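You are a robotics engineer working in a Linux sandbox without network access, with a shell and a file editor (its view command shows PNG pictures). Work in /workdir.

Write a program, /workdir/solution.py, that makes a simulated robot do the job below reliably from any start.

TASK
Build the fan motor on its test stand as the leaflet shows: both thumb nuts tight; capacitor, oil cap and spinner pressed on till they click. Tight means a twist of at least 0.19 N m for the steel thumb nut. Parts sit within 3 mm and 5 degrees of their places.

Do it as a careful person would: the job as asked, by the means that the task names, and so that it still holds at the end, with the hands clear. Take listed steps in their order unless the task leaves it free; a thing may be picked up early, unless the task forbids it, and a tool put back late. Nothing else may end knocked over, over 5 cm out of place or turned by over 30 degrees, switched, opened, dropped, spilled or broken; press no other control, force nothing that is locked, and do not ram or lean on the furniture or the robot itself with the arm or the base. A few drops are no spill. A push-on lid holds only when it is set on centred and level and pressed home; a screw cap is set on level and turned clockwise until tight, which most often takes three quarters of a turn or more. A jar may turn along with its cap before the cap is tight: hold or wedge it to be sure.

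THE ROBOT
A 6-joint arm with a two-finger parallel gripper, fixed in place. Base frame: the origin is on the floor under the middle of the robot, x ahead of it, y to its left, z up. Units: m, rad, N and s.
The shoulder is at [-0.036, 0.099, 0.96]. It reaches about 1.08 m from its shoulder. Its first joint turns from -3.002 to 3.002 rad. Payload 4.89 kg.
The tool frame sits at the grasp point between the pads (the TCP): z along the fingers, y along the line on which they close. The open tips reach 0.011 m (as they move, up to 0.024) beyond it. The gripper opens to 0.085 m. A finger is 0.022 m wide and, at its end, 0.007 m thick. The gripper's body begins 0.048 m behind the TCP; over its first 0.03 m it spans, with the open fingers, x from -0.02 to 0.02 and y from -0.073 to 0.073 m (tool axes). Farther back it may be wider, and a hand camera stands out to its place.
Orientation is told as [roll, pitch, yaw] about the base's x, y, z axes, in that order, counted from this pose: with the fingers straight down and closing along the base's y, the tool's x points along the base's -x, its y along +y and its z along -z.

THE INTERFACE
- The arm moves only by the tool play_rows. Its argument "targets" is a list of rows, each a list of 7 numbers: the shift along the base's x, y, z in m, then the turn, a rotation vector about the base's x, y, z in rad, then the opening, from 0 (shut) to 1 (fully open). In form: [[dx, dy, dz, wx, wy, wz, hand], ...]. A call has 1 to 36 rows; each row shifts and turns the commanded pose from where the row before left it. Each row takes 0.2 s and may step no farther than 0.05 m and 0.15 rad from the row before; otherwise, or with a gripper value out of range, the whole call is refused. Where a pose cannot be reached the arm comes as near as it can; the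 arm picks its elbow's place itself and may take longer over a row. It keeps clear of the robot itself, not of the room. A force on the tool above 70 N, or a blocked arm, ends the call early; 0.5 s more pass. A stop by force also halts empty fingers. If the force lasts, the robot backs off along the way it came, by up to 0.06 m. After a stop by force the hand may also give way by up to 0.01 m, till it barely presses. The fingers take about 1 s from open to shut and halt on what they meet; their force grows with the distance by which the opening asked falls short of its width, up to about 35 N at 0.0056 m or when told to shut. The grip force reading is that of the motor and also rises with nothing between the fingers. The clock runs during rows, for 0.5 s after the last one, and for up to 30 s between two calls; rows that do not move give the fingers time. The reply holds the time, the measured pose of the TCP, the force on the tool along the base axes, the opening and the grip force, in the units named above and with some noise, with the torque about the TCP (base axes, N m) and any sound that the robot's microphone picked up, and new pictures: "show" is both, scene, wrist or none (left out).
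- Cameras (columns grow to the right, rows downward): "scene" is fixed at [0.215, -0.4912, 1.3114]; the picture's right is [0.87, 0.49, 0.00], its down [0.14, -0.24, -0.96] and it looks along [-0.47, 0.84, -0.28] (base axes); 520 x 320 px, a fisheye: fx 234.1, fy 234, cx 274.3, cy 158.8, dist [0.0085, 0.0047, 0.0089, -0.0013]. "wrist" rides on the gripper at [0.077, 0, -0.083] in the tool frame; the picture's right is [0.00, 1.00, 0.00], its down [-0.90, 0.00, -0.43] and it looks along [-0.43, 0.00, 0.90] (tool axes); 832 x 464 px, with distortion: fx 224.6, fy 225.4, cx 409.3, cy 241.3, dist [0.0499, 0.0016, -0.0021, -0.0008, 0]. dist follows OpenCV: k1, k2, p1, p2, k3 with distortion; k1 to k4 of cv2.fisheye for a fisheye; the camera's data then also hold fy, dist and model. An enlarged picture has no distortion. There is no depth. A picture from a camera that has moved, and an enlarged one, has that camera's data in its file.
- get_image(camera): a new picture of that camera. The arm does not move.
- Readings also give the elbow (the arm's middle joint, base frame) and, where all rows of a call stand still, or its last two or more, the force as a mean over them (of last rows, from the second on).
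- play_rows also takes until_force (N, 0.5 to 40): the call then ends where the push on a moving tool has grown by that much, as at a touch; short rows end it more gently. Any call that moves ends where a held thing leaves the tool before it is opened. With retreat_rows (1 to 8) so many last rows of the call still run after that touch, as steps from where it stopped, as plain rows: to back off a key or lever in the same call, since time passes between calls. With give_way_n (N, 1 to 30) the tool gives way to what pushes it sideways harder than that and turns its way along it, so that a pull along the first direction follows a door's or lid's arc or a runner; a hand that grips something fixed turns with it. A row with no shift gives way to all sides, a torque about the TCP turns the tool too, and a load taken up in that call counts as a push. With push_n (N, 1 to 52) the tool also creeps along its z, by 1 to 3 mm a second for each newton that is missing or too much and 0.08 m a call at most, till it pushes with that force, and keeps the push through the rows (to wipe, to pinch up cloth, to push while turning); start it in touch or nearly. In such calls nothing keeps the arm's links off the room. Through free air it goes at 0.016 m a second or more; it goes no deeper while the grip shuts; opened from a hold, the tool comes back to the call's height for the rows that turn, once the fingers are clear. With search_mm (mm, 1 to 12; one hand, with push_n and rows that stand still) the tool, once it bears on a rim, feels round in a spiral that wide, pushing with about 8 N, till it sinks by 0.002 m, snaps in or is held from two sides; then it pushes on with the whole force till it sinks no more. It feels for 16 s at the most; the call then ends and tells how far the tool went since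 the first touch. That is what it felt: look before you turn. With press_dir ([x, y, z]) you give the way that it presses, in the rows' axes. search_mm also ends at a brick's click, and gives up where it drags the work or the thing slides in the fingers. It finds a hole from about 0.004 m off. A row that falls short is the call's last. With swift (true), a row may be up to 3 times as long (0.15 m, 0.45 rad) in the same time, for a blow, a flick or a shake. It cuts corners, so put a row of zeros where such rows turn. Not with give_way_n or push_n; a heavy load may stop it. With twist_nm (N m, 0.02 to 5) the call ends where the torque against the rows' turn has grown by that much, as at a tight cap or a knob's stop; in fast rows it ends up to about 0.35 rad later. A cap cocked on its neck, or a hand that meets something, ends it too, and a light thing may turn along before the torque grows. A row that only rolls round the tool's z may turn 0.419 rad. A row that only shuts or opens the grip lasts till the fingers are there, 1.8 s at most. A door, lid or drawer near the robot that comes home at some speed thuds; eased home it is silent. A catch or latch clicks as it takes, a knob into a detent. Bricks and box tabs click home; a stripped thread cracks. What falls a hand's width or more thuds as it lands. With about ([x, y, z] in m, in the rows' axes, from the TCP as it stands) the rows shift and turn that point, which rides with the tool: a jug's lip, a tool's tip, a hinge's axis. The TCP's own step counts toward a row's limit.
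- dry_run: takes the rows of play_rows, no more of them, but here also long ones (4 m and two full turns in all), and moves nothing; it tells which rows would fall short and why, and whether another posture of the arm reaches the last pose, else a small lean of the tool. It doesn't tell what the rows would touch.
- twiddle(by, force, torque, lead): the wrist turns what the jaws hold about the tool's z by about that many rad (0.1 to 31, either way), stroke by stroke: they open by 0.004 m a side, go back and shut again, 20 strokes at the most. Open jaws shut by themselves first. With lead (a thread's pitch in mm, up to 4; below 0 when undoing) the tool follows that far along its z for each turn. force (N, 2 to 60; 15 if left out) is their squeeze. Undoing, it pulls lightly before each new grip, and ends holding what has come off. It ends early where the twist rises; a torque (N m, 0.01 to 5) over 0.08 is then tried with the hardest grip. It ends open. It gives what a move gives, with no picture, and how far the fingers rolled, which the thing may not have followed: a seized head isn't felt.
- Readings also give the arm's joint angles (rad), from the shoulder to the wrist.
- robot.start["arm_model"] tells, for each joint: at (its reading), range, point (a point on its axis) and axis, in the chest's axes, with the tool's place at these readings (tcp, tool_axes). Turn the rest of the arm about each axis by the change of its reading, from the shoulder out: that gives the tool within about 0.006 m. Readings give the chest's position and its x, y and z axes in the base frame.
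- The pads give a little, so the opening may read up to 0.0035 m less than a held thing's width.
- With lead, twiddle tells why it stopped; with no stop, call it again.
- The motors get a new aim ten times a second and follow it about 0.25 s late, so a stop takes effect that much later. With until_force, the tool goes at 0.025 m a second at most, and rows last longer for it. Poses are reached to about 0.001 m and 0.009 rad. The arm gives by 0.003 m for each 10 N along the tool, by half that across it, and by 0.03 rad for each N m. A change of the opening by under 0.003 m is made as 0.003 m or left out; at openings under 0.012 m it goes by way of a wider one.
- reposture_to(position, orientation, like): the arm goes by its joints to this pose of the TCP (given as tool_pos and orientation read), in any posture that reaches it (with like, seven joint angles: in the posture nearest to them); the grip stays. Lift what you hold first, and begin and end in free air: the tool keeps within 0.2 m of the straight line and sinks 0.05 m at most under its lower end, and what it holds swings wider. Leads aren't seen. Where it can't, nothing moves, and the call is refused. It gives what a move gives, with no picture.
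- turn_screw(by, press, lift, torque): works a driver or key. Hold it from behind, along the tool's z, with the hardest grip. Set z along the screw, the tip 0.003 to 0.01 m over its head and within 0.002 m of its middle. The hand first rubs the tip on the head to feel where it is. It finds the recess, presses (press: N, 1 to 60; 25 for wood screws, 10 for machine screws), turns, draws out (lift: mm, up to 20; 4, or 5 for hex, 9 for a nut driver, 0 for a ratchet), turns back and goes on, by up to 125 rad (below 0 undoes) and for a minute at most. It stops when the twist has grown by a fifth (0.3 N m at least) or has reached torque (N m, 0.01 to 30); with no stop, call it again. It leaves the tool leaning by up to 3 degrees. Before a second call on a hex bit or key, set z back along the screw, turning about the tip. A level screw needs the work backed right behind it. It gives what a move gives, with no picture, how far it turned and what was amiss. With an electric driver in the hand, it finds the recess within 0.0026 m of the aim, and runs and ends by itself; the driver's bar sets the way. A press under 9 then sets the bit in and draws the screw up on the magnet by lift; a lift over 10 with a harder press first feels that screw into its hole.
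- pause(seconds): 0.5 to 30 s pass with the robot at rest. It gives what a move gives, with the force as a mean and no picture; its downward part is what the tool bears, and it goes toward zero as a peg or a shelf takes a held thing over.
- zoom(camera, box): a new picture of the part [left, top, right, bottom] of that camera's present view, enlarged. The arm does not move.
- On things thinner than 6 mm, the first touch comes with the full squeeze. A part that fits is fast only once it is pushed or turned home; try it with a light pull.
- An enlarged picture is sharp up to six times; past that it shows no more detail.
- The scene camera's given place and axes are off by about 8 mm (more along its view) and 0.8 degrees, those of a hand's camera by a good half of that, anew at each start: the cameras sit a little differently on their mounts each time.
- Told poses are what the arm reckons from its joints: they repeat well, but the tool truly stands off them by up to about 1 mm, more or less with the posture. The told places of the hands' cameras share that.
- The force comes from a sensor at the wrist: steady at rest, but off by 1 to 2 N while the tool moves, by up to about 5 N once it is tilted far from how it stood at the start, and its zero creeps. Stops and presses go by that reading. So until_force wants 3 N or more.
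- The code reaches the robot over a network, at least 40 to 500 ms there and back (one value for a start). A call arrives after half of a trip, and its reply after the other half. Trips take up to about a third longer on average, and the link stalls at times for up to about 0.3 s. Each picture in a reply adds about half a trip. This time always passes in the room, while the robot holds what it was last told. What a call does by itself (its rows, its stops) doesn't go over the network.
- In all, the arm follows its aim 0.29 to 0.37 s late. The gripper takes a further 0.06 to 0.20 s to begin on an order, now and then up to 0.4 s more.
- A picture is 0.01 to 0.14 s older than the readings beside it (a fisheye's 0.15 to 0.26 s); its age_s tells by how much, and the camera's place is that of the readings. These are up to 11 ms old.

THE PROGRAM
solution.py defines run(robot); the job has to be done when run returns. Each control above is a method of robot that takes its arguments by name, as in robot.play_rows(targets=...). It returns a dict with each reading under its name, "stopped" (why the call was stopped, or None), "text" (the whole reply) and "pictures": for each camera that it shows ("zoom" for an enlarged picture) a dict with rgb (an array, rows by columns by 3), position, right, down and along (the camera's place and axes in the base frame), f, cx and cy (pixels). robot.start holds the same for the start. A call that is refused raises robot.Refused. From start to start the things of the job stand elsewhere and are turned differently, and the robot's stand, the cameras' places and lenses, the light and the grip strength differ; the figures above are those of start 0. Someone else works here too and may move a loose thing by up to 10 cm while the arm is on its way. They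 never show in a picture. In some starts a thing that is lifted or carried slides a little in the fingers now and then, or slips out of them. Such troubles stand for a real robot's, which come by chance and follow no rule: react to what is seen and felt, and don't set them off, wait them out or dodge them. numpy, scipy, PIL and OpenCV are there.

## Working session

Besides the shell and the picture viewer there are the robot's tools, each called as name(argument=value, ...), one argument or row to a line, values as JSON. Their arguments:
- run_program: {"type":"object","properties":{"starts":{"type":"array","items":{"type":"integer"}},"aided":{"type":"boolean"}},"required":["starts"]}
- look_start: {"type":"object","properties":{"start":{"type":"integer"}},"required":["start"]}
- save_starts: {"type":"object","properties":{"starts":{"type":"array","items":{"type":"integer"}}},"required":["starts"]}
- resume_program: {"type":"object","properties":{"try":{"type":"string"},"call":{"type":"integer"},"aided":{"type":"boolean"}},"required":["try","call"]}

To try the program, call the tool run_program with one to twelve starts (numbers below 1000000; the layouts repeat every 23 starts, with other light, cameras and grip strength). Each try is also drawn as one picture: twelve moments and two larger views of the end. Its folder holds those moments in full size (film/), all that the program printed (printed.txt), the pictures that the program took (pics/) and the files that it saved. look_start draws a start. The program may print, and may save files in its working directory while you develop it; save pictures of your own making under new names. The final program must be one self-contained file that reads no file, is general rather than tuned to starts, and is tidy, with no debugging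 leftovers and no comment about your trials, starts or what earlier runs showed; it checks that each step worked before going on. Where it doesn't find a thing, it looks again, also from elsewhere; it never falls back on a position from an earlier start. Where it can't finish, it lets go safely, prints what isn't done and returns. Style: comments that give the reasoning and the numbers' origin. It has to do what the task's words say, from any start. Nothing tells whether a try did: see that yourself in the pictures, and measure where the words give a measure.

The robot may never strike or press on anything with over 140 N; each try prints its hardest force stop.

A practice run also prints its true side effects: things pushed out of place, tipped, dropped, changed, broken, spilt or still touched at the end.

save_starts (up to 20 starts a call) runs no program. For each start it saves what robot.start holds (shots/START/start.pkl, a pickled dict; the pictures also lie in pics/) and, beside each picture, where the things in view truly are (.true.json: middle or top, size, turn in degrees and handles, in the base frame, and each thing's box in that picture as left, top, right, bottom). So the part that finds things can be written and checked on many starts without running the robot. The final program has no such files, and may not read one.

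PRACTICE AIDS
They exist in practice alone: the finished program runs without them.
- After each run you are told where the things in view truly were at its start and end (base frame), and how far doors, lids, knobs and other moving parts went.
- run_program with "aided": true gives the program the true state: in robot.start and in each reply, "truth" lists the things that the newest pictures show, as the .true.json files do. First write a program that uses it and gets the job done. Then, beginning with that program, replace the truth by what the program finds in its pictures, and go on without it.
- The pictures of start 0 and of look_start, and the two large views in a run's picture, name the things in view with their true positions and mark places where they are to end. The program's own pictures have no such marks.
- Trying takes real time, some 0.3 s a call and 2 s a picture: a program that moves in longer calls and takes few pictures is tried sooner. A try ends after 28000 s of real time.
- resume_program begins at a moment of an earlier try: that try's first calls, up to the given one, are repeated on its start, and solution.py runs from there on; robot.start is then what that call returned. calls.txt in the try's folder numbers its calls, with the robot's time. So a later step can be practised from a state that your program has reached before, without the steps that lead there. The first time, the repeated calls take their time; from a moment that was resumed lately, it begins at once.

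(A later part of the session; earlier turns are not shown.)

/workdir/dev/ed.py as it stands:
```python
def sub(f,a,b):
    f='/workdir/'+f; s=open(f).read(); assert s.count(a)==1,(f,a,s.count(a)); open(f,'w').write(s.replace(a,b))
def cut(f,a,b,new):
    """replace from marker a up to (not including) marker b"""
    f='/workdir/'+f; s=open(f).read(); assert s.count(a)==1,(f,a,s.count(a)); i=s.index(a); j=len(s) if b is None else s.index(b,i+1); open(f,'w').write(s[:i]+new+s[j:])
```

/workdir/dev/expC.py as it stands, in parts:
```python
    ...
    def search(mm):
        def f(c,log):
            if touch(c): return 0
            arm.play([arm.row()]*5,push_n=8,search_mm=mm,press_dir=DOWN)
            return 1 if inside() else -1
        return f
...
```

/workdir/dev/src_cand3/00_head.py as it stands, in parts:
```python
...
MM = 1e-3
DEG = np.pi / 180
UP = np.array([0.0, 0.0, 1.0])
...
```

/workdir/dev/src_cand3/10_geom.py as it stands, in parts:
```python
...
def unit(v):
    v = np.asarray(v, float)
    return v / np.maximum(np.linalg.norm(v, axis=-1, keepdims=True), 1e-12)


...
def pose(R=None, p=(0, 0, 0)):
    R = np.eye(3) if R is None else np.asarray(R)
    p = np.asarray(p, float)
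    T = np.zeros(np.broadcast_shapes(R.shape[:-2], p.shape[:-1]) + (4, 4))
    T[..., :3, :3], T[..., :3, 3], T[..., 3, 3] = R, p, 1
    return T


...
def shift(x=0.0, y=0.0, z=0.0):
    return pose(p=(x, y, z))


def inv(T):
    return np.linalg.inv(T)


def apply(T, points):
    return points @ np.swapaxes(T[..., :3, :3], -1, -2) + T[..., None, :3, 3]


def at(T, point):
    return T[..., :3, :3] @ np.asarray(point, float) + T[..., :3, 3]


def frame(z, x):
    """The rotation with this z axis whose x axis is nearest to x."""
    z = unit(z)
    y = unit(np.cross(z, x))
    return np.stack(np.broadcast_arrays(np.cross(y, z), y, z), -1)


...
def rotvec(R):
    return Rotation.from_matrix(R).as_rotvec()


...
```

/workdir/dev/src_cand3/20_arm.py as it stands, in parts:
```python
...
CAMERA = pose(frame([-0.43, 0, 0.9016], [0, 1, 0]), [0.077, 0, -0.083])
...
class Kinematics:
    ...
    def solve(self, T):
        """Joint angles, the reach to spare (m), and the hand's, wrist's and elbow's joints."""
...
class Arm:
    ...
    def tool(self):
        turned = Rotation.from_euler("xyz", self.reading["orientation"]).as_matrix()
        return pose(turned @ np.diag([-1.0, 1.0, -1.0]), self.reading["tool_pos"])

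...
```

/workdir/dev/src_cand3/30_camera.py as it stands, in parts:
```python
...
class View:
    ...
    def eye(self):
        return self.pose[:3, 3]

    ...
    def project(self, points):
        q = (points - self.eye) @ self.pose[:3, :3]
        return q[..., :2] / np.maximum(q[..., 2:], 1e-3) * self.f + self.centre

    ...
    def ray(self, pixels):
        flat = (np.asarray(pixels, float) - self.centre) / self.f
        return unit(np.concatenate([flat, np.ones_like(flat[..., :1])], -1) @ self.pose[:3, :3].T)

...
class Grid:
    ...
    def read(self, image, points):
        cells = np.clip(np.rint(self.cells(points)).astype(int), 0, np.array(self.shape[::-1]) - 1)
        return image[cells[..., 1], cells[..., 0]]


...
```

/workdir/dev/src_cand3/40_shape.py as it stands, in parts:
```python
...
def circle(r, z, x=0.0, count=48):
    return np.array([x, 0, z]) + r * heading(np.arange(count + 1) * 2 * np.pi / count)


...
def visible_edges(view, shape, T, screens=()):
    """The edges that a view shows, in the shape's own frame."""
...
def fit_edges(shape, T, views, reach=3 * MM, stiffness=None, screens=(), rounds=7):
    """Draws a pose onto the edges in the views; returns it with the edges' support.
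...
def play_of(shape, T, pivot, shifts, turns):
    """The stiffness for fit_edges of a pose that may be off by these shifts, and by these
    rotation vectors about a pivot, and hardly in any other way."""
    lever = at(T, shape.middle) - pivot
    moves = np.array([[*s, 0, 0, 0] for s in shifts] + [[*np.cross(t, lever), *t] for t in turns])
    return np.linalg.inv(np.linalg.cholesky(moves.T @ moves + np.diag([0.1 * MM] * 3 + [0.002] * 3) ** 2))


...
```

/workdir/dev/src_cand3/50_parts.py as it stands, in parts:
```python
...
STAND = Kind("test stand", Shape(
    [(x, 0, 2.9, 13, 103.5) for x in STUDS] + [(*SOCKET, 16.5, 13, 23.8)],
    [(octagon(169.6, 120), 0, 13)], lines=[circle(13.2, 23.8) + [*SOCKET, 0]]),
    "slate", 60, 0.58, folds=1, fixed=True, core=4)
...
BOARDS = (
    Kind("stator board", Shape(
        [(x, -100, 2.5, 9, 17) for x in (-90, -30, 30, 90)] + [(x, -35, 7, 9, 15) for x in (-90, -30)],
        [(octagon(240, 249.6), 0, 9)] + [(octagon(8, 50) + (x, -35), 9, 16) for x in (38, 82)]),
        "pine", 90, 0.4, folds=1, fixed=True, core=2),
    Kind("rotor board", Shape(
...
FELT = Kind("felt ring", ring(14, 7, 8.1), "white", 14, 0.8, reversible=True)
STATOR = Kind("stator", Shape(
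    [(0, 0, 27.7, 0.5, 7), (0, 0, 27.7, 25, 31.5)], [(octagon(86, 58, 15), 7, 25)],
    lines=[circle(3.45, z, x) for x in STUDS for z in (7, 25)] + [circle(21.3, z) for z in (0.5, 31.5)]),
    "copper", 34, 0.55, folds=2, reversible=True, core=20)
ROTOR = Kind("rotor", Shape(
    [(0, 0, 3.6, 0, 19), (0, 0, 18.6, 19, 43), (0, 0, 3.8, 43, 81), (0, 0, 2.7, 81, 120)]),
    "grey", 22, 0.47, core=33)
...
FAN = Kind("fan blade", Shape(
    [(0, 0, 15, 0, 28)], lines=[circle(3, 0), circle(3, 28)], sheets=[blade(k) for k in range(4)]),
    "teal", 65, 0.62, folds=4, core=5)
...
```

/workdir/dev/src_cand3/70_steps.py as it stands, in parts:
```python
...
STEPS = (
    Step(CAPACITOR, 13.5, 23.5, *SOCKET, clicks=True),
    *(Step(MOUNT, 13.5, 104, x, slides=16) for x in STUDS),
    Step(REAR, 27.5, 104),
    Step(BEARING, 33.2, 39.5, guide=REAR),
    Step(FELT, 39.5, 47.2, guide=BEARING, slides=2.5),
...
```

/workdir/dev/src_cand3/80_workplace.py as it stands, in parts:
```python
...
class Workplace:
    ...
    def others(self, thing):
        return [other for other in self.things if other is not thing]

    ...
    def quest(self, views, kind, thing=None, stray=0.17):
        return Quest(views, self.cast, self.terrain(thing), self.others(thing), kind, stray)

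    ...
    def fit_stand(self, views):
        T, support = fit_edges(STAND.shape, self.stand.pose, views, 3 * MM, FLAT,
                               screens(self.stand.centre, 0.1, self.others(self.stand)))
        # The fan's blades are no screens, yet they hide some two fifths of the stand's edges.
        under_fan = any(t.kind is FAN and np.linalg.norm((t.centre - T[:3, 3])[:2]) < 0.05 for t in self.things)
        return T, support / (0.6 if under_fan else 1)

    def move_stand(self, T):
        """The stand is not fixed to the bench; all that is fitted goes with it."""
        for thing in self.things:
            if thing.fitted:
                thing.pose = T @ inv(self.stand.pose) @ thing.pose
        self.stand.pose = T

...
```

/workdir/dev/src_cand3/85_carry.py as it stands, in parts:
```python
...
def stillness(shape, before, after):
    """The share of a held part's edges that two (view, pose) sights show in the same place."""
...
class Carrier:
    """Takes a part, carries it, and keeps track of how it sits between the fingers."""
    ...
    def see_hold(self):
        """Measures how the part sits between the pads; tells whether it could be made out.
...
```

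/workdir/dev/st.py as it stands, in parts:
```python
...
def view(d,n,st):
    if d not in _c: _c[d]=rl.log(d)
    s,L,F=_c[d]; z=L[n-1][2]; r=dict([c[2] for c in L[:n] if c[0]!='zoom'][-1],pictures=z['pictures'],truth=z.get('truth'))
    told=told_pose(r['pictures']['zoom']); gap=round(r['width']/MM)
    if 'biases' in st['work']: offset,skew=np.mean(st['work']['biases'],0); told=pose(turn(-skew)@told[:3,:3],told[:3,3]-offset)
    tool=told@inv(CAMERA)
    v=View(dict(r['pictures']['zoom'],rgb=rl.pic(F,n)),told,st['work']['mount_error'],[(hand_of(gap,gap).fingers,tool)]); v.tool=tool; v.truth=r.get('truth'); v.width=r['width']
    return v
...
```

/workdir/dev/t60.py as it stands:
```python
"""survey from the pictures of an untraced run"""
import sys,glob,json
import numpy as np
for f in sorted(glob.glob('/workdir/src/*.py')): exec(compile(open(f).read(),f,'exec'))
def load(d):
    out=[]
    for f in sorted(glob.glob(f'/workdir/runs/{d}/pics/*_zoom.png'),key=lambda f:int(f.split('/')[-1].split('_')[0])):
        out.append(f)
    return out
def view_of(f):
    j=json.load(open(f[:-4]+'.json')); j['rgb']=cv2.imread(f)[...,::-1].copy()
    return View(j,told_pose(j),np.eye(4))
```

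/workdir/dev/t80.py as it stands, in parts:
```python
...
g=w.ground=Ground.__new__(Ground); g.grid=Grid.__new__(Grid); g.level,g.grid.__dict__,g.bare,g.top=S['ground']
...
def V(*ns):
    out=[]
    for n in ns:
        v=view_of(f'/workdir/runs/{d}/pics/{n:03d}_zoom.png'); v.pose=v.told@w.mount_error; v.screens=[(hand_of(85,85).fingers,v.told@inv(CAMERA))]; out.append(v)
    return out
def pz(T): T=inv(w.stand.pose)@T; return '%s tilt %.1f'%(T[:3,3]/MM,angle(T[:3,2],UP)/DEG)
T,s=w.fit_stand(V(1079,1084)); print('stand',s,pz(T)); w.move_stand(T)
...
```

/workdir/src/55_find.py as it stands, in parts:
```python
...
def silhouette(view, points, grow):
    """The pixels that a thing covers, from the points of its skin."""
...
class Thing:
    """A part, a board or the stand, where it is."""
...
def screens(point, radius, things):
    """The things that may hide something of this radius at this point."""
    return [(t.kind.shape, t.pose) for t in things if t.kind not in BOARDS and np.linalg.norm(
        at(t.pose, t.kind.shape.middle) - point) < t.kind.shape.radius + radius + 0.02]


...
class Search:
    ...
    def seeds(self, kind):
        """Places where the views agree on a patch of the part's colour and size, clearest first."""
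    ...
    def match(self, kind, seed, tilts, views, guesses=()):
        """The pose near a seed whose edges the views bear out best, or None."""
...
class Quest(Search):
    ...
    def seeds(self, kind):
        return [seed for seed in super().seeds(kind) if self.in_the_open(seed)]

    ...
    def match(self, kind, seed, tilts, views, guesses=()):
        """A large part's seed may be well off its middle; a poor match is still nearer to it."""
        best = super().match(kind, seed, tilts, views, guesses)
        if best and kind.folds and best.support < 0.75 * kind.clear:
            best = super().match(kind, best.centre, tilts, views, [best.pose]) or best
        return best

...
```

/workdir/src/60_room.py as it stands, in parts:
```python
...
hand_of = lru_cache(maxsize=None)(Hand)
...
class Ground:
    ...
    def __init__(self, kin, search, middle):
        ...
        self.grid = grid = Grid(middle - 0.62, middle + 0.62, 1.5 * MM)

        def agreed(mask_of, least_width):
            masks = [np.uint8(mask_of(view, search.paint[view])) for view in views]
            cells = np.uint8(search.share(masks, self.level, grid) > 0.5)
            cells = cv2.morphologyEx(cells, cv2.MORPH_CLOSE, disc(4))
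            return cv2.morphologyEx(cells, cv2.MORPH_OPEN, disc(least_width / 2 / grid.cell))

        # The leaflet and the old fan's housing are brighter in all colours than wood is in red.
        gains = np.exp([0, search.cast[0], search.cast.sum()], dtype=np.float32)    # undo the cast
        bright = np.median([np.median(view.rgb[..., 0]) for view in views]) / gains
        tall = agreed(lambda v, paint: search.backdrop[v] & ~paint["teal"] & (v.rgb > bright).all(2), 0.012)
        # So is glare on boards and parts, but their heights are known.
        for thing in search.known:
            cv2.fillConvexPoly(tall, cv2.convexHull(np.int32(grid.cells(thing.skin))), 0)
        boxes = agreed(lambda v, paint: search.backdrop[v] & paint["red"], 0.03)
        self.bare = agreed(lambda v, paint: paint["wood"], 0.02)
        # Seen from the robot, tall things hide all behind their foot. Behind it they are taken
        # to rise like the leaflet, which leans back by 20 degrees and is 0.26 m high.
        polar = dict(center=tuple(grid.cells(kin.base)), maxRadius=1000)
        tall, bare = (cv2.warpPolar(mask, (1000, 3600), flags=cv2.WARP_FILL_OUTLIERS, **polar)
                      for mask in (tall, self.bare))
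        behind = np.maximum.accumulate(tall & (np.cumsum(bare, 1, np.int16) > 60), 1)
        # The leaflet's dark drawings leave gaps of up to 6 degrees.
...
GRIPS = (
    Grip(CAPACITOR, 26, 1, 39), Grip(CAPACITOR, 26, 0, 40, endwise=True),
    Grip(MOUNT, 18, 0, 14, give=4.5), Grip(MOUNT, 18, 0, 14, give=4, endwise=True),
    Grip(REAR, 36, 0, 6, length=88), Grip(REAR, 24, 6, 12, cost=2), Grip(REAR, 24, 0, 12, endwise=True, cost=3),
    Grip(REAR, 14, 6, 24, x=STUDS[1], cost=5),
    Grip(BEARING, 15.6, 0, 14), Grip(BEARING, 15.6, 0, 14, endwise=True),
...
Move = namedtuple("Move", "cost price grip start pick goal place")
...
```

View /tmp/m.png

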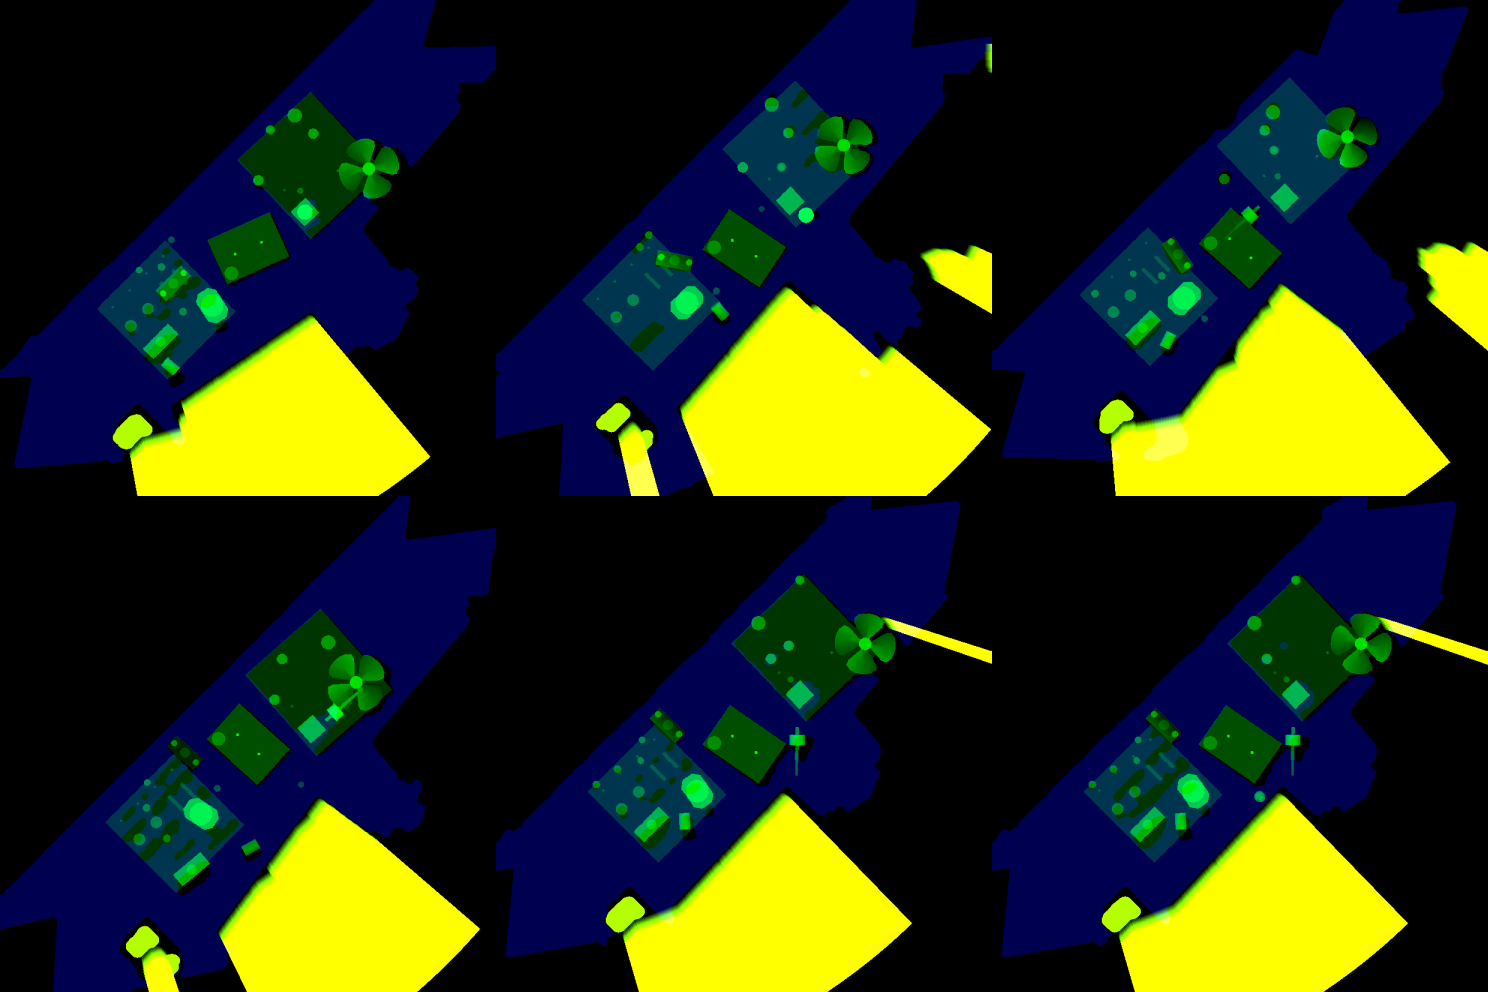

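```bash
cd /workdir && export OMP_NUM_THREADS=1 OPENBLAS_NUM_THREADS=1 && python3 - <<'EOF'
exec(open('/workdir/dev/ed.py').read())
cut('src/60_room.py',"        # The leaflet and the old fan's housing",'        boxes = agreed(','''        # The leaflet and the old fan's housing are brighter in all colours than wood is in red.
        # So is glare on boards and parts, but their heights are known.
        gains = np.exp([0, search.cast[0], search.cast.sum()], dtype=np.float32)    # undo the cast
        bright = np.median([np.median(view.rgb[..., 0]) for view in views]) / gains
        known = np.vstack([thing.skin for thing in search.known])
        tall = agreed(lambda v, paint: search.backdrop[v] & (v.rgb > bright).all(2)
                      & ~(paint["teal"] | silhouette(v, known, 1 * MM)), 0.012)
''')
EOF
rm -f /tmp/g_*; (python3 dev/t85.py 045_start1046:1.15 045_start1037:1 044_start1032:1 > /tmp/a.txt 2>&1 &
python3 dev/t85.py 040_start2028:1.3 040_start1017:1 032_start1012:1 > /tmp/b.txt 2>&1; wait); cut -c1-120 /tmp/a.txt /tmp/b.txt; python3 -c "
import cv2,glob,numpy as np
f=sorted(glob.glob('/tmp/g_*.png')); print(f); t=[cv2.imread(x) for x in f]
cv2.imwrite('/tmp/m.png',np.vstack([np.hstack(t[:3]),np.hstack(t[3:6])]))"
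```

```text
045_start1046:1.15 [0.07 0.2 ] 20 lost ['thumb nut'] new [('felt ring', np.float64(0.92), array([0.378, 0.79 , 0.779])),
045_start1037:1 [0.07 0.1 ] 20 lost [] new [] walled [] 49s
044_start1032:1 [0.06 0.15] 20 lost [] new [] walled [] 47s
040_start2028:1.3 [0.09 0.16] 20 lost [] new [] walled [] 38s
040_start1017:1 [0.23 0.23] 20 lost [] new [] walled [] 75s
032_start1012:1 [0.09 0.16] 20 lost [] new [] walled [] 29s
['/tmp/g_032_start1012_1.png', '/tmp/g_040_start1017_1.png', '/tmp/g_040_start2028_1.3.png', '/tmp/g_044_start1032_1.png', '/tmp/g_045_start1037_1.png', '/tmp/g_045_start1046_1.15.png']
```

View /tmp/m.png

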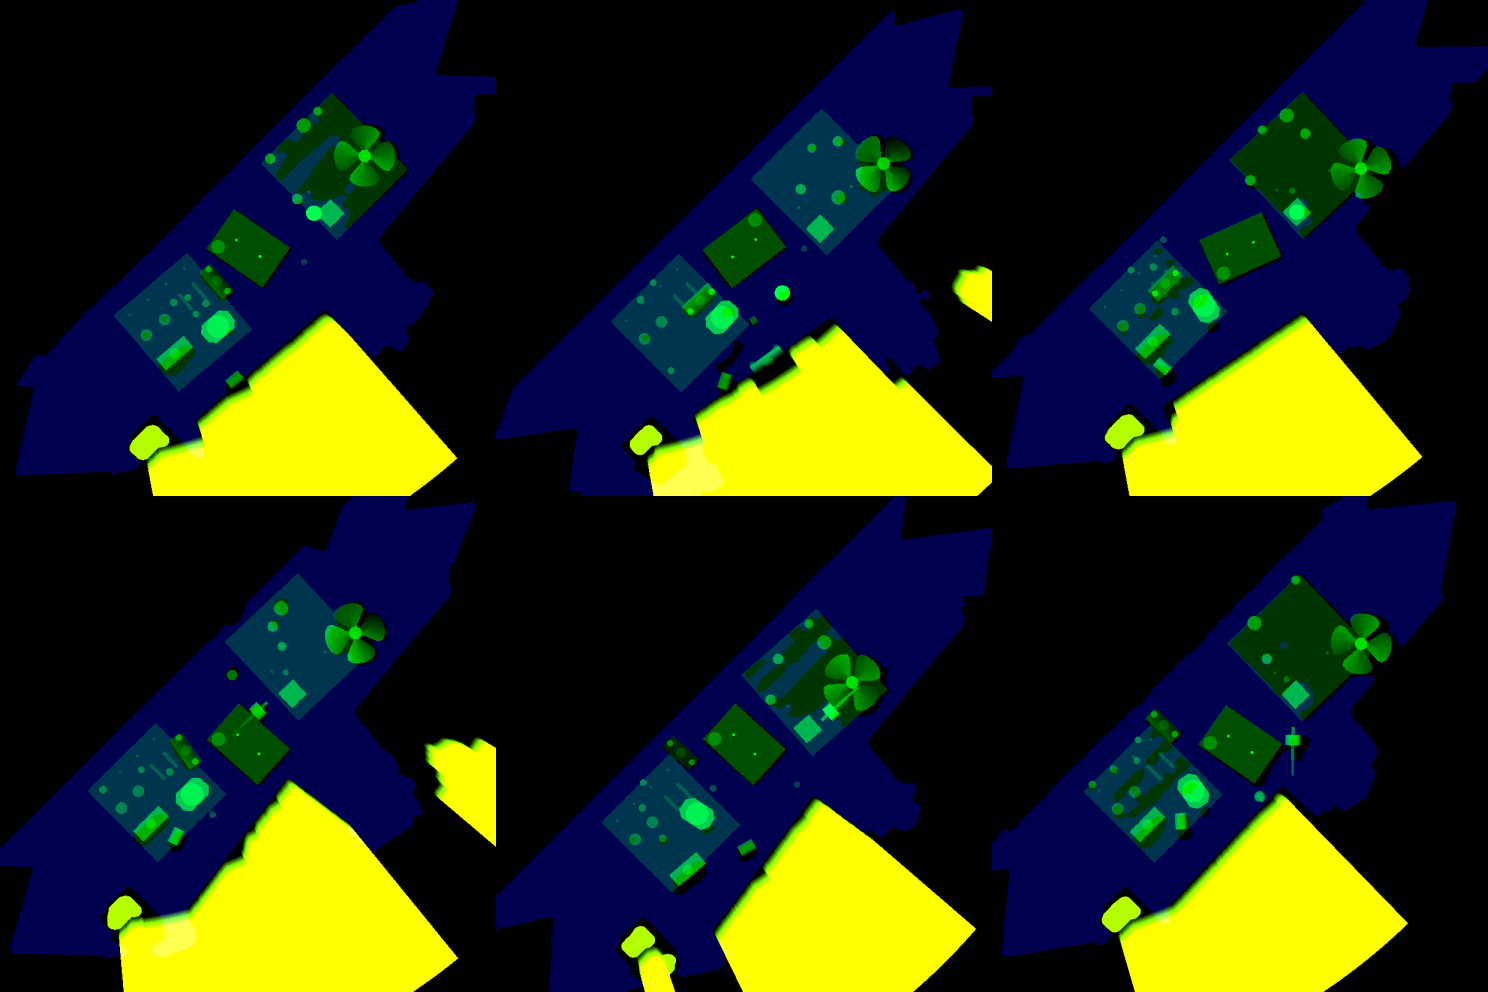

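```bash
cd /workdir && export OMP_NUM_THREADS=1 OPENBLAS_NUM_THREADS=1 && python3 - <<'EOF'
exec(open('/workdir/dev/ed.py').read())
sub('src/60_room.py',"        # So is glare on boards and parts, but their heights are known.\n","        # So is glare on the boards and the fan, but their heights are known.\n")
sub('src/60_room.py',"known = np.vstack([thing.skin for thing in search.known])","known = np.vstack([thing.skin for thing in search.known if thing.kind in (STAND, FAN, *BOARDS)])")
EOF
rm -f /tmp/g_*; (python3 dev/t85.py 045_start1046:1.15 032_start1012:1 > /tmp/a.txt 2>&1 &
python3 dev/t85.py 040_start1017:1  > /tmp/b.txt 2>&1; wait); cut -c1-120 /tmp/a.txt /tmp/b.txt; python3 -c "
import cv2,glob,numpy as np
f=sorted(glob.glob('/tmp/g_*.png')); print(f); t=[cv2.imread(x) for x in f]
cv2.imwrite('/tmp/m.png',np.hstack(t[:3]))"; ./build.sh dev/wrap.py
```

```text
045_start1046:1.15 [0.07 0.2 ] 20 lost ['thumb nut'] new [('felt ring', np.float64(0.92), array([0.378, 0.79 , 0.779])),
032_start1012:1 [0.09 0.16] 20 lost [] new [] walled [] 29s
040_start1017:1 [0.23 0.23] 20 lost [] new [] walled [] 74s
['/tmp/g_032_start1012_1.png', '/tmp/g_040_start1017_1.png', '/tmp/g_045_start1046_1.15.png']
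```

View /tmp/m.png

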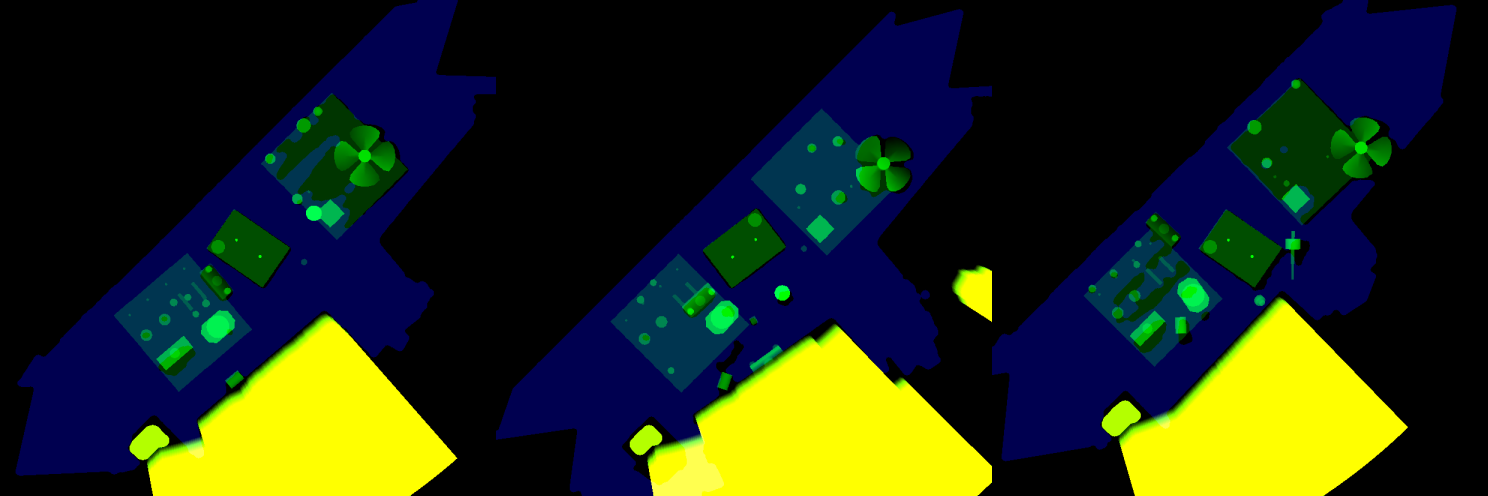

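```bash
cd /workdir && for d in runs/029_* runs/040_* runs/041_*; do b=$(basename $d); [ -f $d/trace.txt ] || continue; echo "== $b $(( ${b##*start} % 23 ))"; ./tr.sh $b 7 7 | grep -E "take|hold|push|seat|raised" | cut -c1-150; done 2>/dev/null | head -120
```

```text
== 029_start29 6
 #420 hold still- s0.40/0.40 moved [-0.39 -0.18 -0.12] [-0.17 -0. 0.16] |[-1.3 0.2 0.7] tilt 94 (est 94)
 #421 take c4.8 w7.6/8.0 ff21 phi48 pick46 place48 goal [0. -0. 29.5] tilt0.0 yaw105.0 last look s0.39
 #425 hold still0.48 s0.39/0.50 moved [-2.1 0.08 1.75] [-0.31 -1.19 -0.09] |[0.3 -0.6 4.1] tilt 0 (est 1)
 #440 seat rotor 0.2 s0.52 [-0.07 0.08 29.72] tilt0.8 yaw137.2 |[-0. -0.4 0.5] tilt 0 (est 1)
== 029_start44 21
 #413 hold still- s0.47/0.47 moved [-0.53 -0.15 -0.24] [-0.53 0.52 0.01] |[-2.2 -2.2 1.2] tilt 94 (est 94)
 #414 take c5.5 w7.6/8.1 ff43 phi54 pick40 place55 goal [0. -0. 29.5] tilt0.0 yaw90.0 last look s0.48
 #433 seat rotor -0.5 s0.55 [0.36 0.01 29.] tilt0.8 yaw114.9 |[1.4 -1.1 1.1] tilt 0 (est 1)
== 029_start45 22
 #307 hold still- s0.51/0.51 moved [-0.23 0.08 0.32] [-0.05 -0.26 0.02] |[-0.1 0.6 0.1] tilt 0 (est 1)
 #308 take c0.1 w5.4/6.0 ff31 phi0 pick1 place0 goal [-0. -0. 29.5] tilt0.0 yaw15.0 last look s0.47
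 #327 seat rotor -0.1 s0.50 [0.43 -0.09 29.38] tilt0.6 yaw-32.4 |[-0. 0.3 0.7] tilt 0 (est 1)
== 029_start56 10
 #345 hold still- s0.54/0.54 moved [0.31 -0.29 -0.] [0.25 1.58 0.] |[-1. 1. 0.9] tilt 0 (est 1)
 #346 take c0.1 w5.4/6.1 ff37 phi2 pick1 place0 goal [0. 0. 29.5] tilt0.0 yaw180.0 last look s0.45
 #365 seat rotor -0.6 s0.50 [0.43 -0.25 28.91] tilt0.4 yaw141.2 |[0.5 -0.4 1.5] tilt 0 (est 0)
== 029_start63 17
 #331 hold still- s0.53/0.53 moved [-0.19 0.22 0.1] [-0.08 0.06 0.03] |[0.4 -2. -0.4] tilt 4 (est 3)
 #332 take c0.3 w5.4/6.0 ff38 phi0 pick3 place0 goal [0. 0. 29.5] tilt0.0 yaw-135.0 last look s0.50
 #351 seat rotor 0.8 s0.50 [0.3 0.76 30.26] tilt0.2 yaw180.0 |[1.7 -1.1 -1.1] tilt 0 (est 0)
== 029_start64 18
 #331 hold still- s0.53/0.53 moved [0.06 -0.03 -0.16] [0.09 1.01 0.] |[0.1 -0.4 0.7] tilt 0 (est 1)
 #332 take c0.0 w5.4/6.1 ff25 phi1 pick0 place0 goal [0. -0. 29.5] tilt0.0 yaw120.0 last look s0.39
 #351 seat rotor 0.3 s0.53 [0.38 -0.6 29.81] tilt0.9 yaw74.5 |[1.2 -0.5 0.2] tilt 0 (est 1)
== 029_start66 20
 #348 hold still- s0.45/0.45 moved [-0.55 -0.22 -0.27] [-0.28 0.41 0.] |[-2.6 0.7 1.4] tilt 94 (est 94)
 #349 take c5.5 w7.6/8.0 ff32 phi55 pick39 place55 goal [-0. -0. 29.5] tilt0.0 yaw105.0 last look s0.60
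 #368 seat rotor -0.2 s0.51 [-0.27 0.95 29.27] tilt0.1 yaw138.4 |[-0.2 0.9 1.1] tilt 0 (est 0)
== 040_start1012 0
 #359 hold still- s0.55/0.55 moved [0.13 0.16 -0.06] [-0.08 1.7 -0.02] |[-1. -0.2 0.3] tilt 3 (est 2)
 #360 take c0.1 w5.4/6.0 ff34 phi2 pick4 place0 goal [0. 0. 29.5] tilt0.0 yaw180.0 last look s0.43
 #379 seat rotor 0.0 s0.52 [0.41 0.28 29.51] tilt0.7 yaw145.3 |[-0.9 -0.9 -0.1] tilt 0 (est 1)
== 040_start1017 5
 #385 hold still- s0.54/0.54 moved [0.19 0.04 0.02] [0.08 1.77 -0.06] |[0. -0.2 0.7] tilt 0 (est 1)
 #386 take c0.0 w5.4/6.0 ff30 phi2 pick1 place0 goal [-0. 0. 29.5] tilt0.0 yaw75.0 last look s0.48
 #405 seat rotor 0.5 s0.52 [0.36 0.4 30.04] tilt0.2 yaw37.6 |[0.5 -0.8 0.1] tilt 0 (est 0)
== 040_start1020 8
 #368 hold still- s0.55/0.55 moved [-0.4 -0.05 0.16] [0.24 -0.24 0.06] |[0.2 -1.7 1.1] tilt 0 (est 1)
 #369 take c0.1 w5.4/6.1 ff27 phi0 pick1 place0 goal [-0. 0. 29.5] tilt0.0 yaw75.0 last look s0.45
 #388 seat rotor -0.3 s0.55 [0.19 0.53 29.24] tilt0.3 yaw43.2 |[1.2 -0.9 1.6] tilt 0 (est 0)
== 040_start1023 11
 #436 hold still- s0.38/0.38 moved [-0.21 -0.4 0.06] [0.37 -0.66 0.06] |[0.3 0.3 0.8] tilt 94 (est 94)
 #437 take c12.0 w37.2/38.4 ff44 phi121 pick27 place30 goal [117.37 71.56 18.33] tilt90.0 yaw163.7 last look s0.36
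 #459 hold still- s0.41/0.41 moved [-0.03 0.05 -0.08] [-0.09 -0.15 -0.01] |[0.8 0.2 0.4] tilt 94 (est 93)
 #460 take c5.1 w7.6/8.0 ff44 phi48 pick45 place48 goal [0. -0. 29.5] tilt0.0 yaw90.0 last look s0.55
 #478 seat rotor 0.4 s0.45 [0.31 0.63 29.91] tilt0.7 yaw145.3 |[0.2 0.2 -0.1] tilt 0 (est 1)
== 040_start2008 7
 #331 hold still- s0.52/0.52 moved [-0.16 0.24 0.13] [-0.1 0.84 0.14] |[0.5 0.5 0.5] tilt 0 (est 1)
 #332 take c0.2 w5.4/5.9 ff32 phi7 pick6 place6 goal [0. -0. 29.5] tilt0.0 yaw30.0 last look s0.44
 #336 hold still0.42 s0.54/0.64 moved [-2.01 -0.14 5.47] [0.14 -0.84 -0.02] |[-2.2 -1.6 5.1] tilt 0 (est 1)
 #342 t670 push_=3.5 [-0.23 -0.31 52.87] F [0.6 -1.2 1.3] Tz0.07 w5.9 
 #354 t691 push_=3.5 [-2.39 -0.66 49.97] F [0.7 -0.1 -2.5] Tz0.03 w5.9  (x13)
 #366 seat rotor 0.3 s0.54 [0.13 0.14 29.84] tilt0.8 yaw-13.3 |[-0. 0.5 0.6] tilt 0 (est 1)
== 040_start2028 4
 #350 hold still- s0.50/0.50 moved [-0.13 0. 0.16] [0.05 0.06 -0.01] |[0.2 0.5 -1.] tilt 0 (est 0)
 #351 take c0.1 w5.4/5.9 ff33 phi0 pick0 place0 goal [-0. 0. 29.5] tilt0.0 yaw-120.0 last look s0.43
 #370 seat rotor 0.7 s0.54 [-0.35 -0.38 30.23] tilt0.3 yaw-155.8 |[0.9 0.1 -0.5] tilt 0 (est 0)
== 040_start2063 16
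 #459 hold still- s0.42/0.42 moved [-0.57 -0.05 0.46] [-0.12 -0.27 -0.01] |[-0.4 -2.5 0.9] tilt 94 (est 93)
 #460 take c11.9 w7.6/8.0 ff30 phi120 pick27 place30 goal [-109.29 -512.58 18.37] tilt90.0 yaw152.1 last look s0.47
 #481 hold still- s0.41/0.41 moved [-0.45 -0.28 -0.14] [-0.87 -0.16 0.02] |[-0.8 -3.8 1.] tilt 94 (est 95)
 #482 take c5.9 w7.6/8.0 ff30 phi55 pick40 place55 goal [0. 0. 29.5] tilt0.0 yaw-90.0 last look s0.48
 #502 seat rotor -0.2 s0.51 [0.46 -0.27 29.28] tilt0.7 yaw-46.8 |[-0.2 -1.1 0.6] tilt 0 (est 1)
== 040_start2075 5
 #414 hold still- s0.56/0.56 moved [-0.63 0.4 -0.35] [-0.22 0.4 0.03] |[0.1 -0.1 -0.4] tilt 0 (est 1)
 #415 take c0.0 w5.4/6.1 ff29 phi0 pick0 place0 goal [0. -0. 29.5] tilt0.0 yaw75.0 last look s0.41
 #434 seat rotor 0.4 s0.54 [0.31 -1.25 29.91] tilt0.5 yaw37.6 |[-0.1 -0.2 -0.3] tilt 0 (est 0)
== 040_start2090 20
 #360 hold still- s0.37/0.37 moved [-0.06 -0.28 0.03] [-0.8 0.5 0.21] |[-1.3 -0.3 1.2] tilt 94 (est 94)
 #361 take c4.9 w7.6/7.9 ff26 phi47 pick47 place48 goal [0. 0. 29.5] tilt0.0 yaw-105.0 last look s0.39
 #379 seat rotor -0.2 s0.49 [-0.24 -1.23 29.29] tilt0.7 yaw138.3 |[-0.1 0.2 0.6] tilt 0 (est 1)
== 040_start2106 13
 #498 hold still- s0.55/0.55 moved [-0.61 -0.2 -0.21] [0.08 0.86 0.08] |[-0.2 0.6 0.7] tilt 0 (est 1)
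 #499 take c0.0 w5.4/5.9 ff33 phi1 pick0 place0 goal [0. 0. 29.5] tilt0.0 yaw180.0 last look s0.45
 #518 seat rotor 0.1 s0.54 [0.72 0.5 29.58] tilt0.6 yaw146.3 |[-0. 0.5 0.8] tilt 0 (est 1)
== 040_start2129 13
 #342 hold still- s0.52/0.52 moved [-0.22 0.41 -0.26] [-0.06 0.7 -0.18] |[-0.4 -0. -0.1] tilt 0 (est 1)
 #343 take c0.0 w5.4/6.1 ff23 phi1 pick0 place0 goal [0. 0. 29.5] tilt0.0 yaw180.0 last look s0.47
 #362 seat rotor 1.0 s0.53 [0.29 0.75 30.45] tilt0.2 yaw146.3 |[-0.1 -0.7 -0.6] tilt 0 (est 0)
== 041_start1017 5
```

```bash
cd /workdir && export OMP_NUM_THREADS=1 OPENBLAS_NUM_THREADS=1 && cat > dev/t86.py <<'EOF'
__name__='x'
exec(open('/workdir/dev/t80.py').read())
w.things=[t for t in w.things if t.kind not in (STATOR,ROTOR)]
for ns,k in (((715,718),4),((806,809),5)):
    views=V(*ns); T,s=w.fit_stand(views); print(ns,'stand %.2f'%s,pz(T)); w.move_stand(T); st=STEPS[k]; home=T@st.place
    th=[t for t in w.things if t.fitted and t.kind is st.kind][0]
    for z in (0,3*MM):
        T0=home@shift(z=z); T1,s=fit_edges(st.kind.shape,T0,views,3*MM,play_of(st.kind.shape,T0,T0[:3,3],2*MM*np.eye(3),2*DEG*np.eye(3)),screens(home[:3,3],.06,[t for t in w.others(th) if k==5 or t.kind is not FELT]))
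        print('  ',st.kind.name,'%.2f'%s,pz(T1))
im=[cv2.imread(f'/workdir/runs/{d}/pics/{n}_zoom.png') for n in (878,881,886,1001,1004,1009)]
im=[np.uint8(255*(i[:,150:-150]/255.)**.7) for i in im]
cv2.imwrite('/tmp/m.png',np.vstack([np.hstack(im[:3]),np.hstack(im[3:])]))
EOF
python3 dev/t86.py
```

```text
stand 0.5692677893804883 [-0.22 -0.48  0.  ] tilt 0.0
(715, 718) stand 0.60 [0.07 0.06 0.  ] tilt 0.0
   bearing 0.86 [-0.04  0.21 33.63] tilt 0.1
   bearing 0.86 [-0.03  0.2  33.65] tilt 0.1
(806, 809) stand 0.57 [0.17 0.05 0.  ] tilt 0.0
   felt ring 0.93 [ 0.19  0.29 39.82] tilt 0.9
   felt ring 0.93 [ 0.2   0.29 39.83] tilt 0.9
```

View /tmp/m.png

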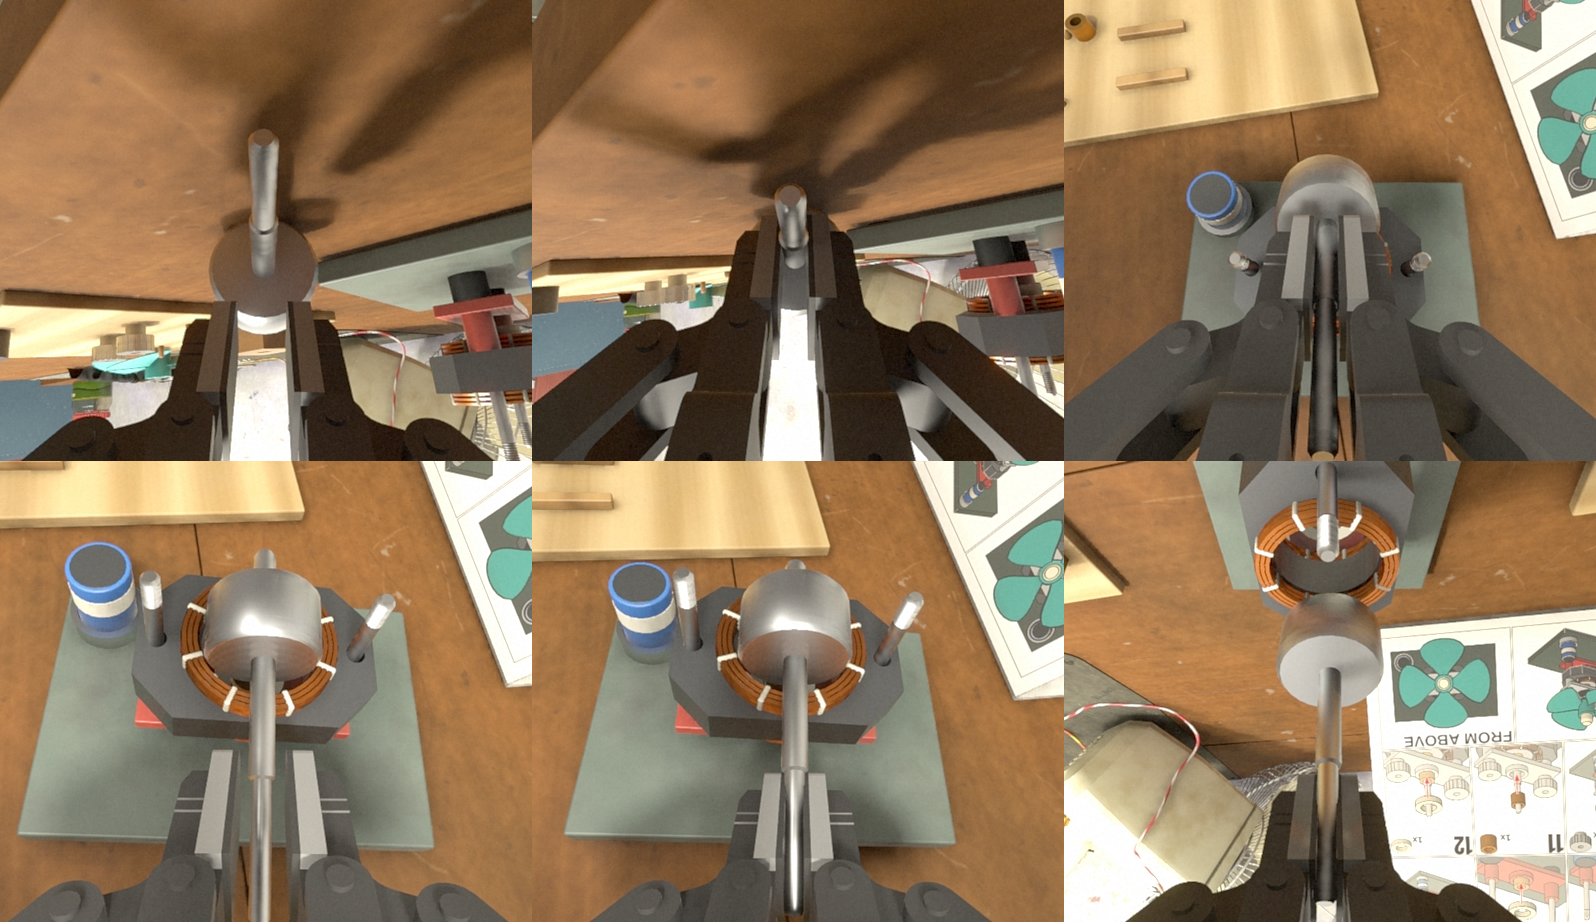

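```bash
cd /workdir && export OMP_NUM_THREADS=1 OPENBLAS_NUM_THREADS=1 && cat > dev/t87.py <<'EOF'
__name__='x'
exec(open('/workdir/dev/t80.py').read())
def VH(n,gap):
    v=V(n)[0]; v.screens=[(hand_of(gap,gap).fingers,v.told@inv(CAMERA))]; return v
def case(ns,a,b,grip,guess):
    views=V(*ns); q=w.quest(views,ROTOR,rot)
    th=max((t for t in [q.match(ROTOR,guess+dz*UP,np.vstack(ROTOR.tilts),views) for dz in (0,.008)] if t),key=lambda t:t.support)
    print('lay %.2f'%th.support,pz(th.pose)); gap=round(grip.width/MM+.4)
    va,vb=VH(a,gap),VH(b,gap); tool=va.told@inv(CAMERA); held=inv(tool)@th.pose
    print(' held',held[:3,3]/MM,held[:3,2]); z=unit(held[:3,2]*[1,0,1]); held=pose(frame(z,np.array([0,1.,0])),held[:3,3]*[1,0,1])
    return va,vb,held,grip
def tri(n1,p1,n2,p2):
    A=np.zeros((3,3)); B=np.zeros(3)
    for v,p in ((V(n1)[0],p1),(V(n2)[0],p2)):
        r=v.ray(p); M=np.eye(3)-np.outer(r,r); A+=M; B+=M@v.eye
    return np.linalg.solve(A,B)
RG=[g for g in GRIPS if g.kind is ROTOR]
mid=tri(871,(416,232),874,(416,232))
vs=V(871,874); q=w.quest(vs,ROTOR,rot); seed=min(q.seeds(ROTOR),key=lambda s:np.linalg.norm(s-mid))
CASES=[case((871,874),881,886,RG[1],seed),case((994,997),1004,1009,RG[0],at(w.stand.pose,.088*UP))]
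pickle.dump([(c[2],) for c in CASES],open('/tmp/held.pkl','wb'))
class A: pass
def carrier(held,grip,view,start):
    c=Carrier.__new__(Carrier); c.work=A(); c.arm=A(); c.arm.tool=view.told@inv(CAMERA); c.arm.width=grip.width+.4*MM
    c.work.snap=lambda *a:c.view; c.view=view; c.thing=Thing(ROTOR,start); c.move=Move(0,0,grip,start,0,0,0); c.held=held; c.sight=None; return c
_fe=fit_edges; L=[]
def fit_edges(*a,**k):
    r=_fe(*a,**k); L.append(r); return r
tiles=[]
for va,vb,held,grip in CASES:
    c=carrier(held,grip,va,va.told@inv(CAMERA)@held)
    for v in (va,vb):
        c.view=v; c.arm.tool=v.told@inv(CAMERA); pre=c.held.copy(); L.clear()
        st=c.sight and stillness(ROTOR.shape,c.sight,(v,c.arm.tool@c.held)); t0=time.time(); ok=c.see_hold()
        print(ok,'still',st,'moved',(at(c.held,ROTOR.shape.middle)-at(pre,ROTOR.shape.middle))/MM,rotvec(c.held[:3,:3]@pre[:3,:3].T)/DEG,'%.1fs'%(time.time()-t0))
        print('   ',' '.join('%d:%d'%(100*s,rotvec((inv(c.arm.tool)@T)[:3,:3]@pre[:3,:3].T)[1]/DEG) for T,s in L))
        im=np.uint8(255*(v.rgb[...,::-1]/255.)**.7).copy(); P=c.arm.tool@c.held
        for p in v.project(apply(P,visible_edges(v,ROTOR.shape,P)[0])): cv2.circle(im,tuple(np.int32(p)),1,(0,255,0),-1)
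        tiles.append(im[:,200:-200])
cv2.imwrite('/tmp/m.png',np.hstack(tiles))
EOF
python3 dev/t87.py
```

```text
stand 0.5692677893804883 [-0.22 -0.48  0.  ] tilt 0.0
lay 0.35 [116.55  70.61  19.5 ] tilt 92.0
 held [-45.1    0.88  59.47] [ 0.73  0.02 -0.68]
lay 0.58 [ -0.74 -30.18  82.31] tilt 92.6
 held [64.17  0.21 82.82] [-0.64  0.   -0.77]
True still None moved [ 0.75 -0.03  0.31] [-0.38 -0.26 -0.01] 0.0s
    50:0
True still 0.2407581720385212 moved [ 2.71  0.19 -0.61] [ 0.74 19.55  0.03] 0.3s
    15:0 16:0 15:0 18:0 20:0 24:2 22:-7 24:7 22:-19 40:19 26:3 22:-8 21:8 22:-20 21:17 19:2 23:-8 21:8 17:-16 28:16 20:2 21:-10 19:10 12:-18 28:17
True still None moved [ 0.07 -0.32  0.11] [ 0.45 -0.22 -0.28] 0.0s
    56:0
True still 0.10189053238287707 moved [-3.73  0.89  5.35] [ -0.68 -14.84   0.97] 0.3s
    29:-1 32:0 27:0 23:0 24:0 48:-13 53:-14 27:9 53:-14 27:17 32:0 30:-5 30:7 53:-14 28:15 26:0 28:-8 25:10 53:-14 27:20 26:-4 25:-8 26:10 24:-20 25:16
```

View /tmp/m.png

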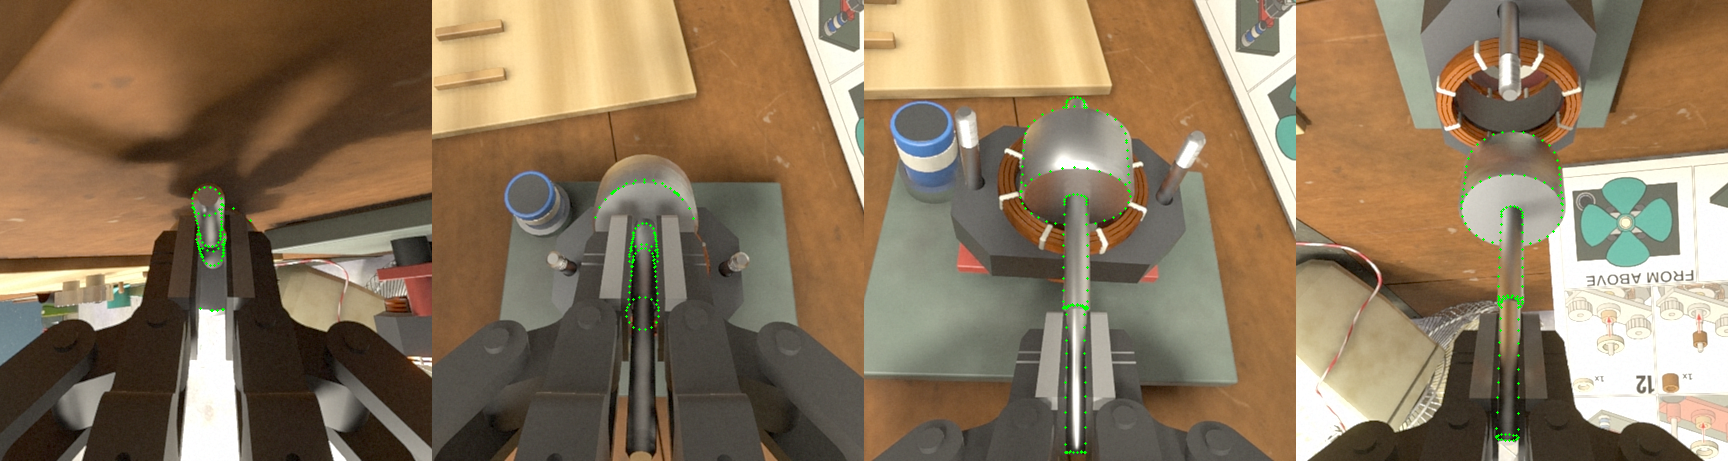

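```bash
cd /workdir && grep -l holds.pkl dev/*.py; for f in $(grep -l holds.pkl dev/t*.py | tail -1); do cat $f; done; ls runs/*/holds.pkl | wc -l;  ls runs/*/holds.pkl | tail -40 | tr '\n' ' '
```

```text
dev/wrap.py
53
runs/026_start36/holds.pkl runs/027_start33/holds.pkl runs/028_start37/holds.pkl runs/028_start39/holds.pkl runs/028_start40/holds.pkl runs/028_start41/holds.pkl runs/028_start43/holds.pkl runs/029_start29/holds.pkl runs/029_start44/holds.pkl runs/029_start45/holds.pkl runs/029_start56/holds.pkl runs/029_start63/holds.pkl runs/029_start64/holds.pkl runs/029_start66/holds.pkl runs/031_start1000/holds.pkl runs/031_start1001/holds.pkl runs/031_start1002/holds.pkl runs/031_start1003/holds.pkl runs/031_start1004/holds.pkl runs/031_start1005/holds.pkl runs/031_start1006/holds.pkl runs/031_start1007/holds.pkl runs/031_start1008/holds.pkl runs/031_start1009/holds.pkl runs/031_start1010/holds.pkl runs/031_start1011/holds.pkl runs/040_start1012/holds.pkl runs/040_start1017/holds.pkl runs/040_start1020/holds.pkl runs/040_start1023/holds.pkl runs/040_start2008/holds.pkl runs/040_start2028/holds.pkl runs/040_start2063/holds.pkl runs/040_start2075/holds.pkl runs/040_start2090/holds.pkl runs/040_start2106/holds.pkl runs/040_start2129/holds.pkl runs/041_start1017/holds.pkl runs/042_start2028/holds.pkl runs/043_start2106/holds.pkl 
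```

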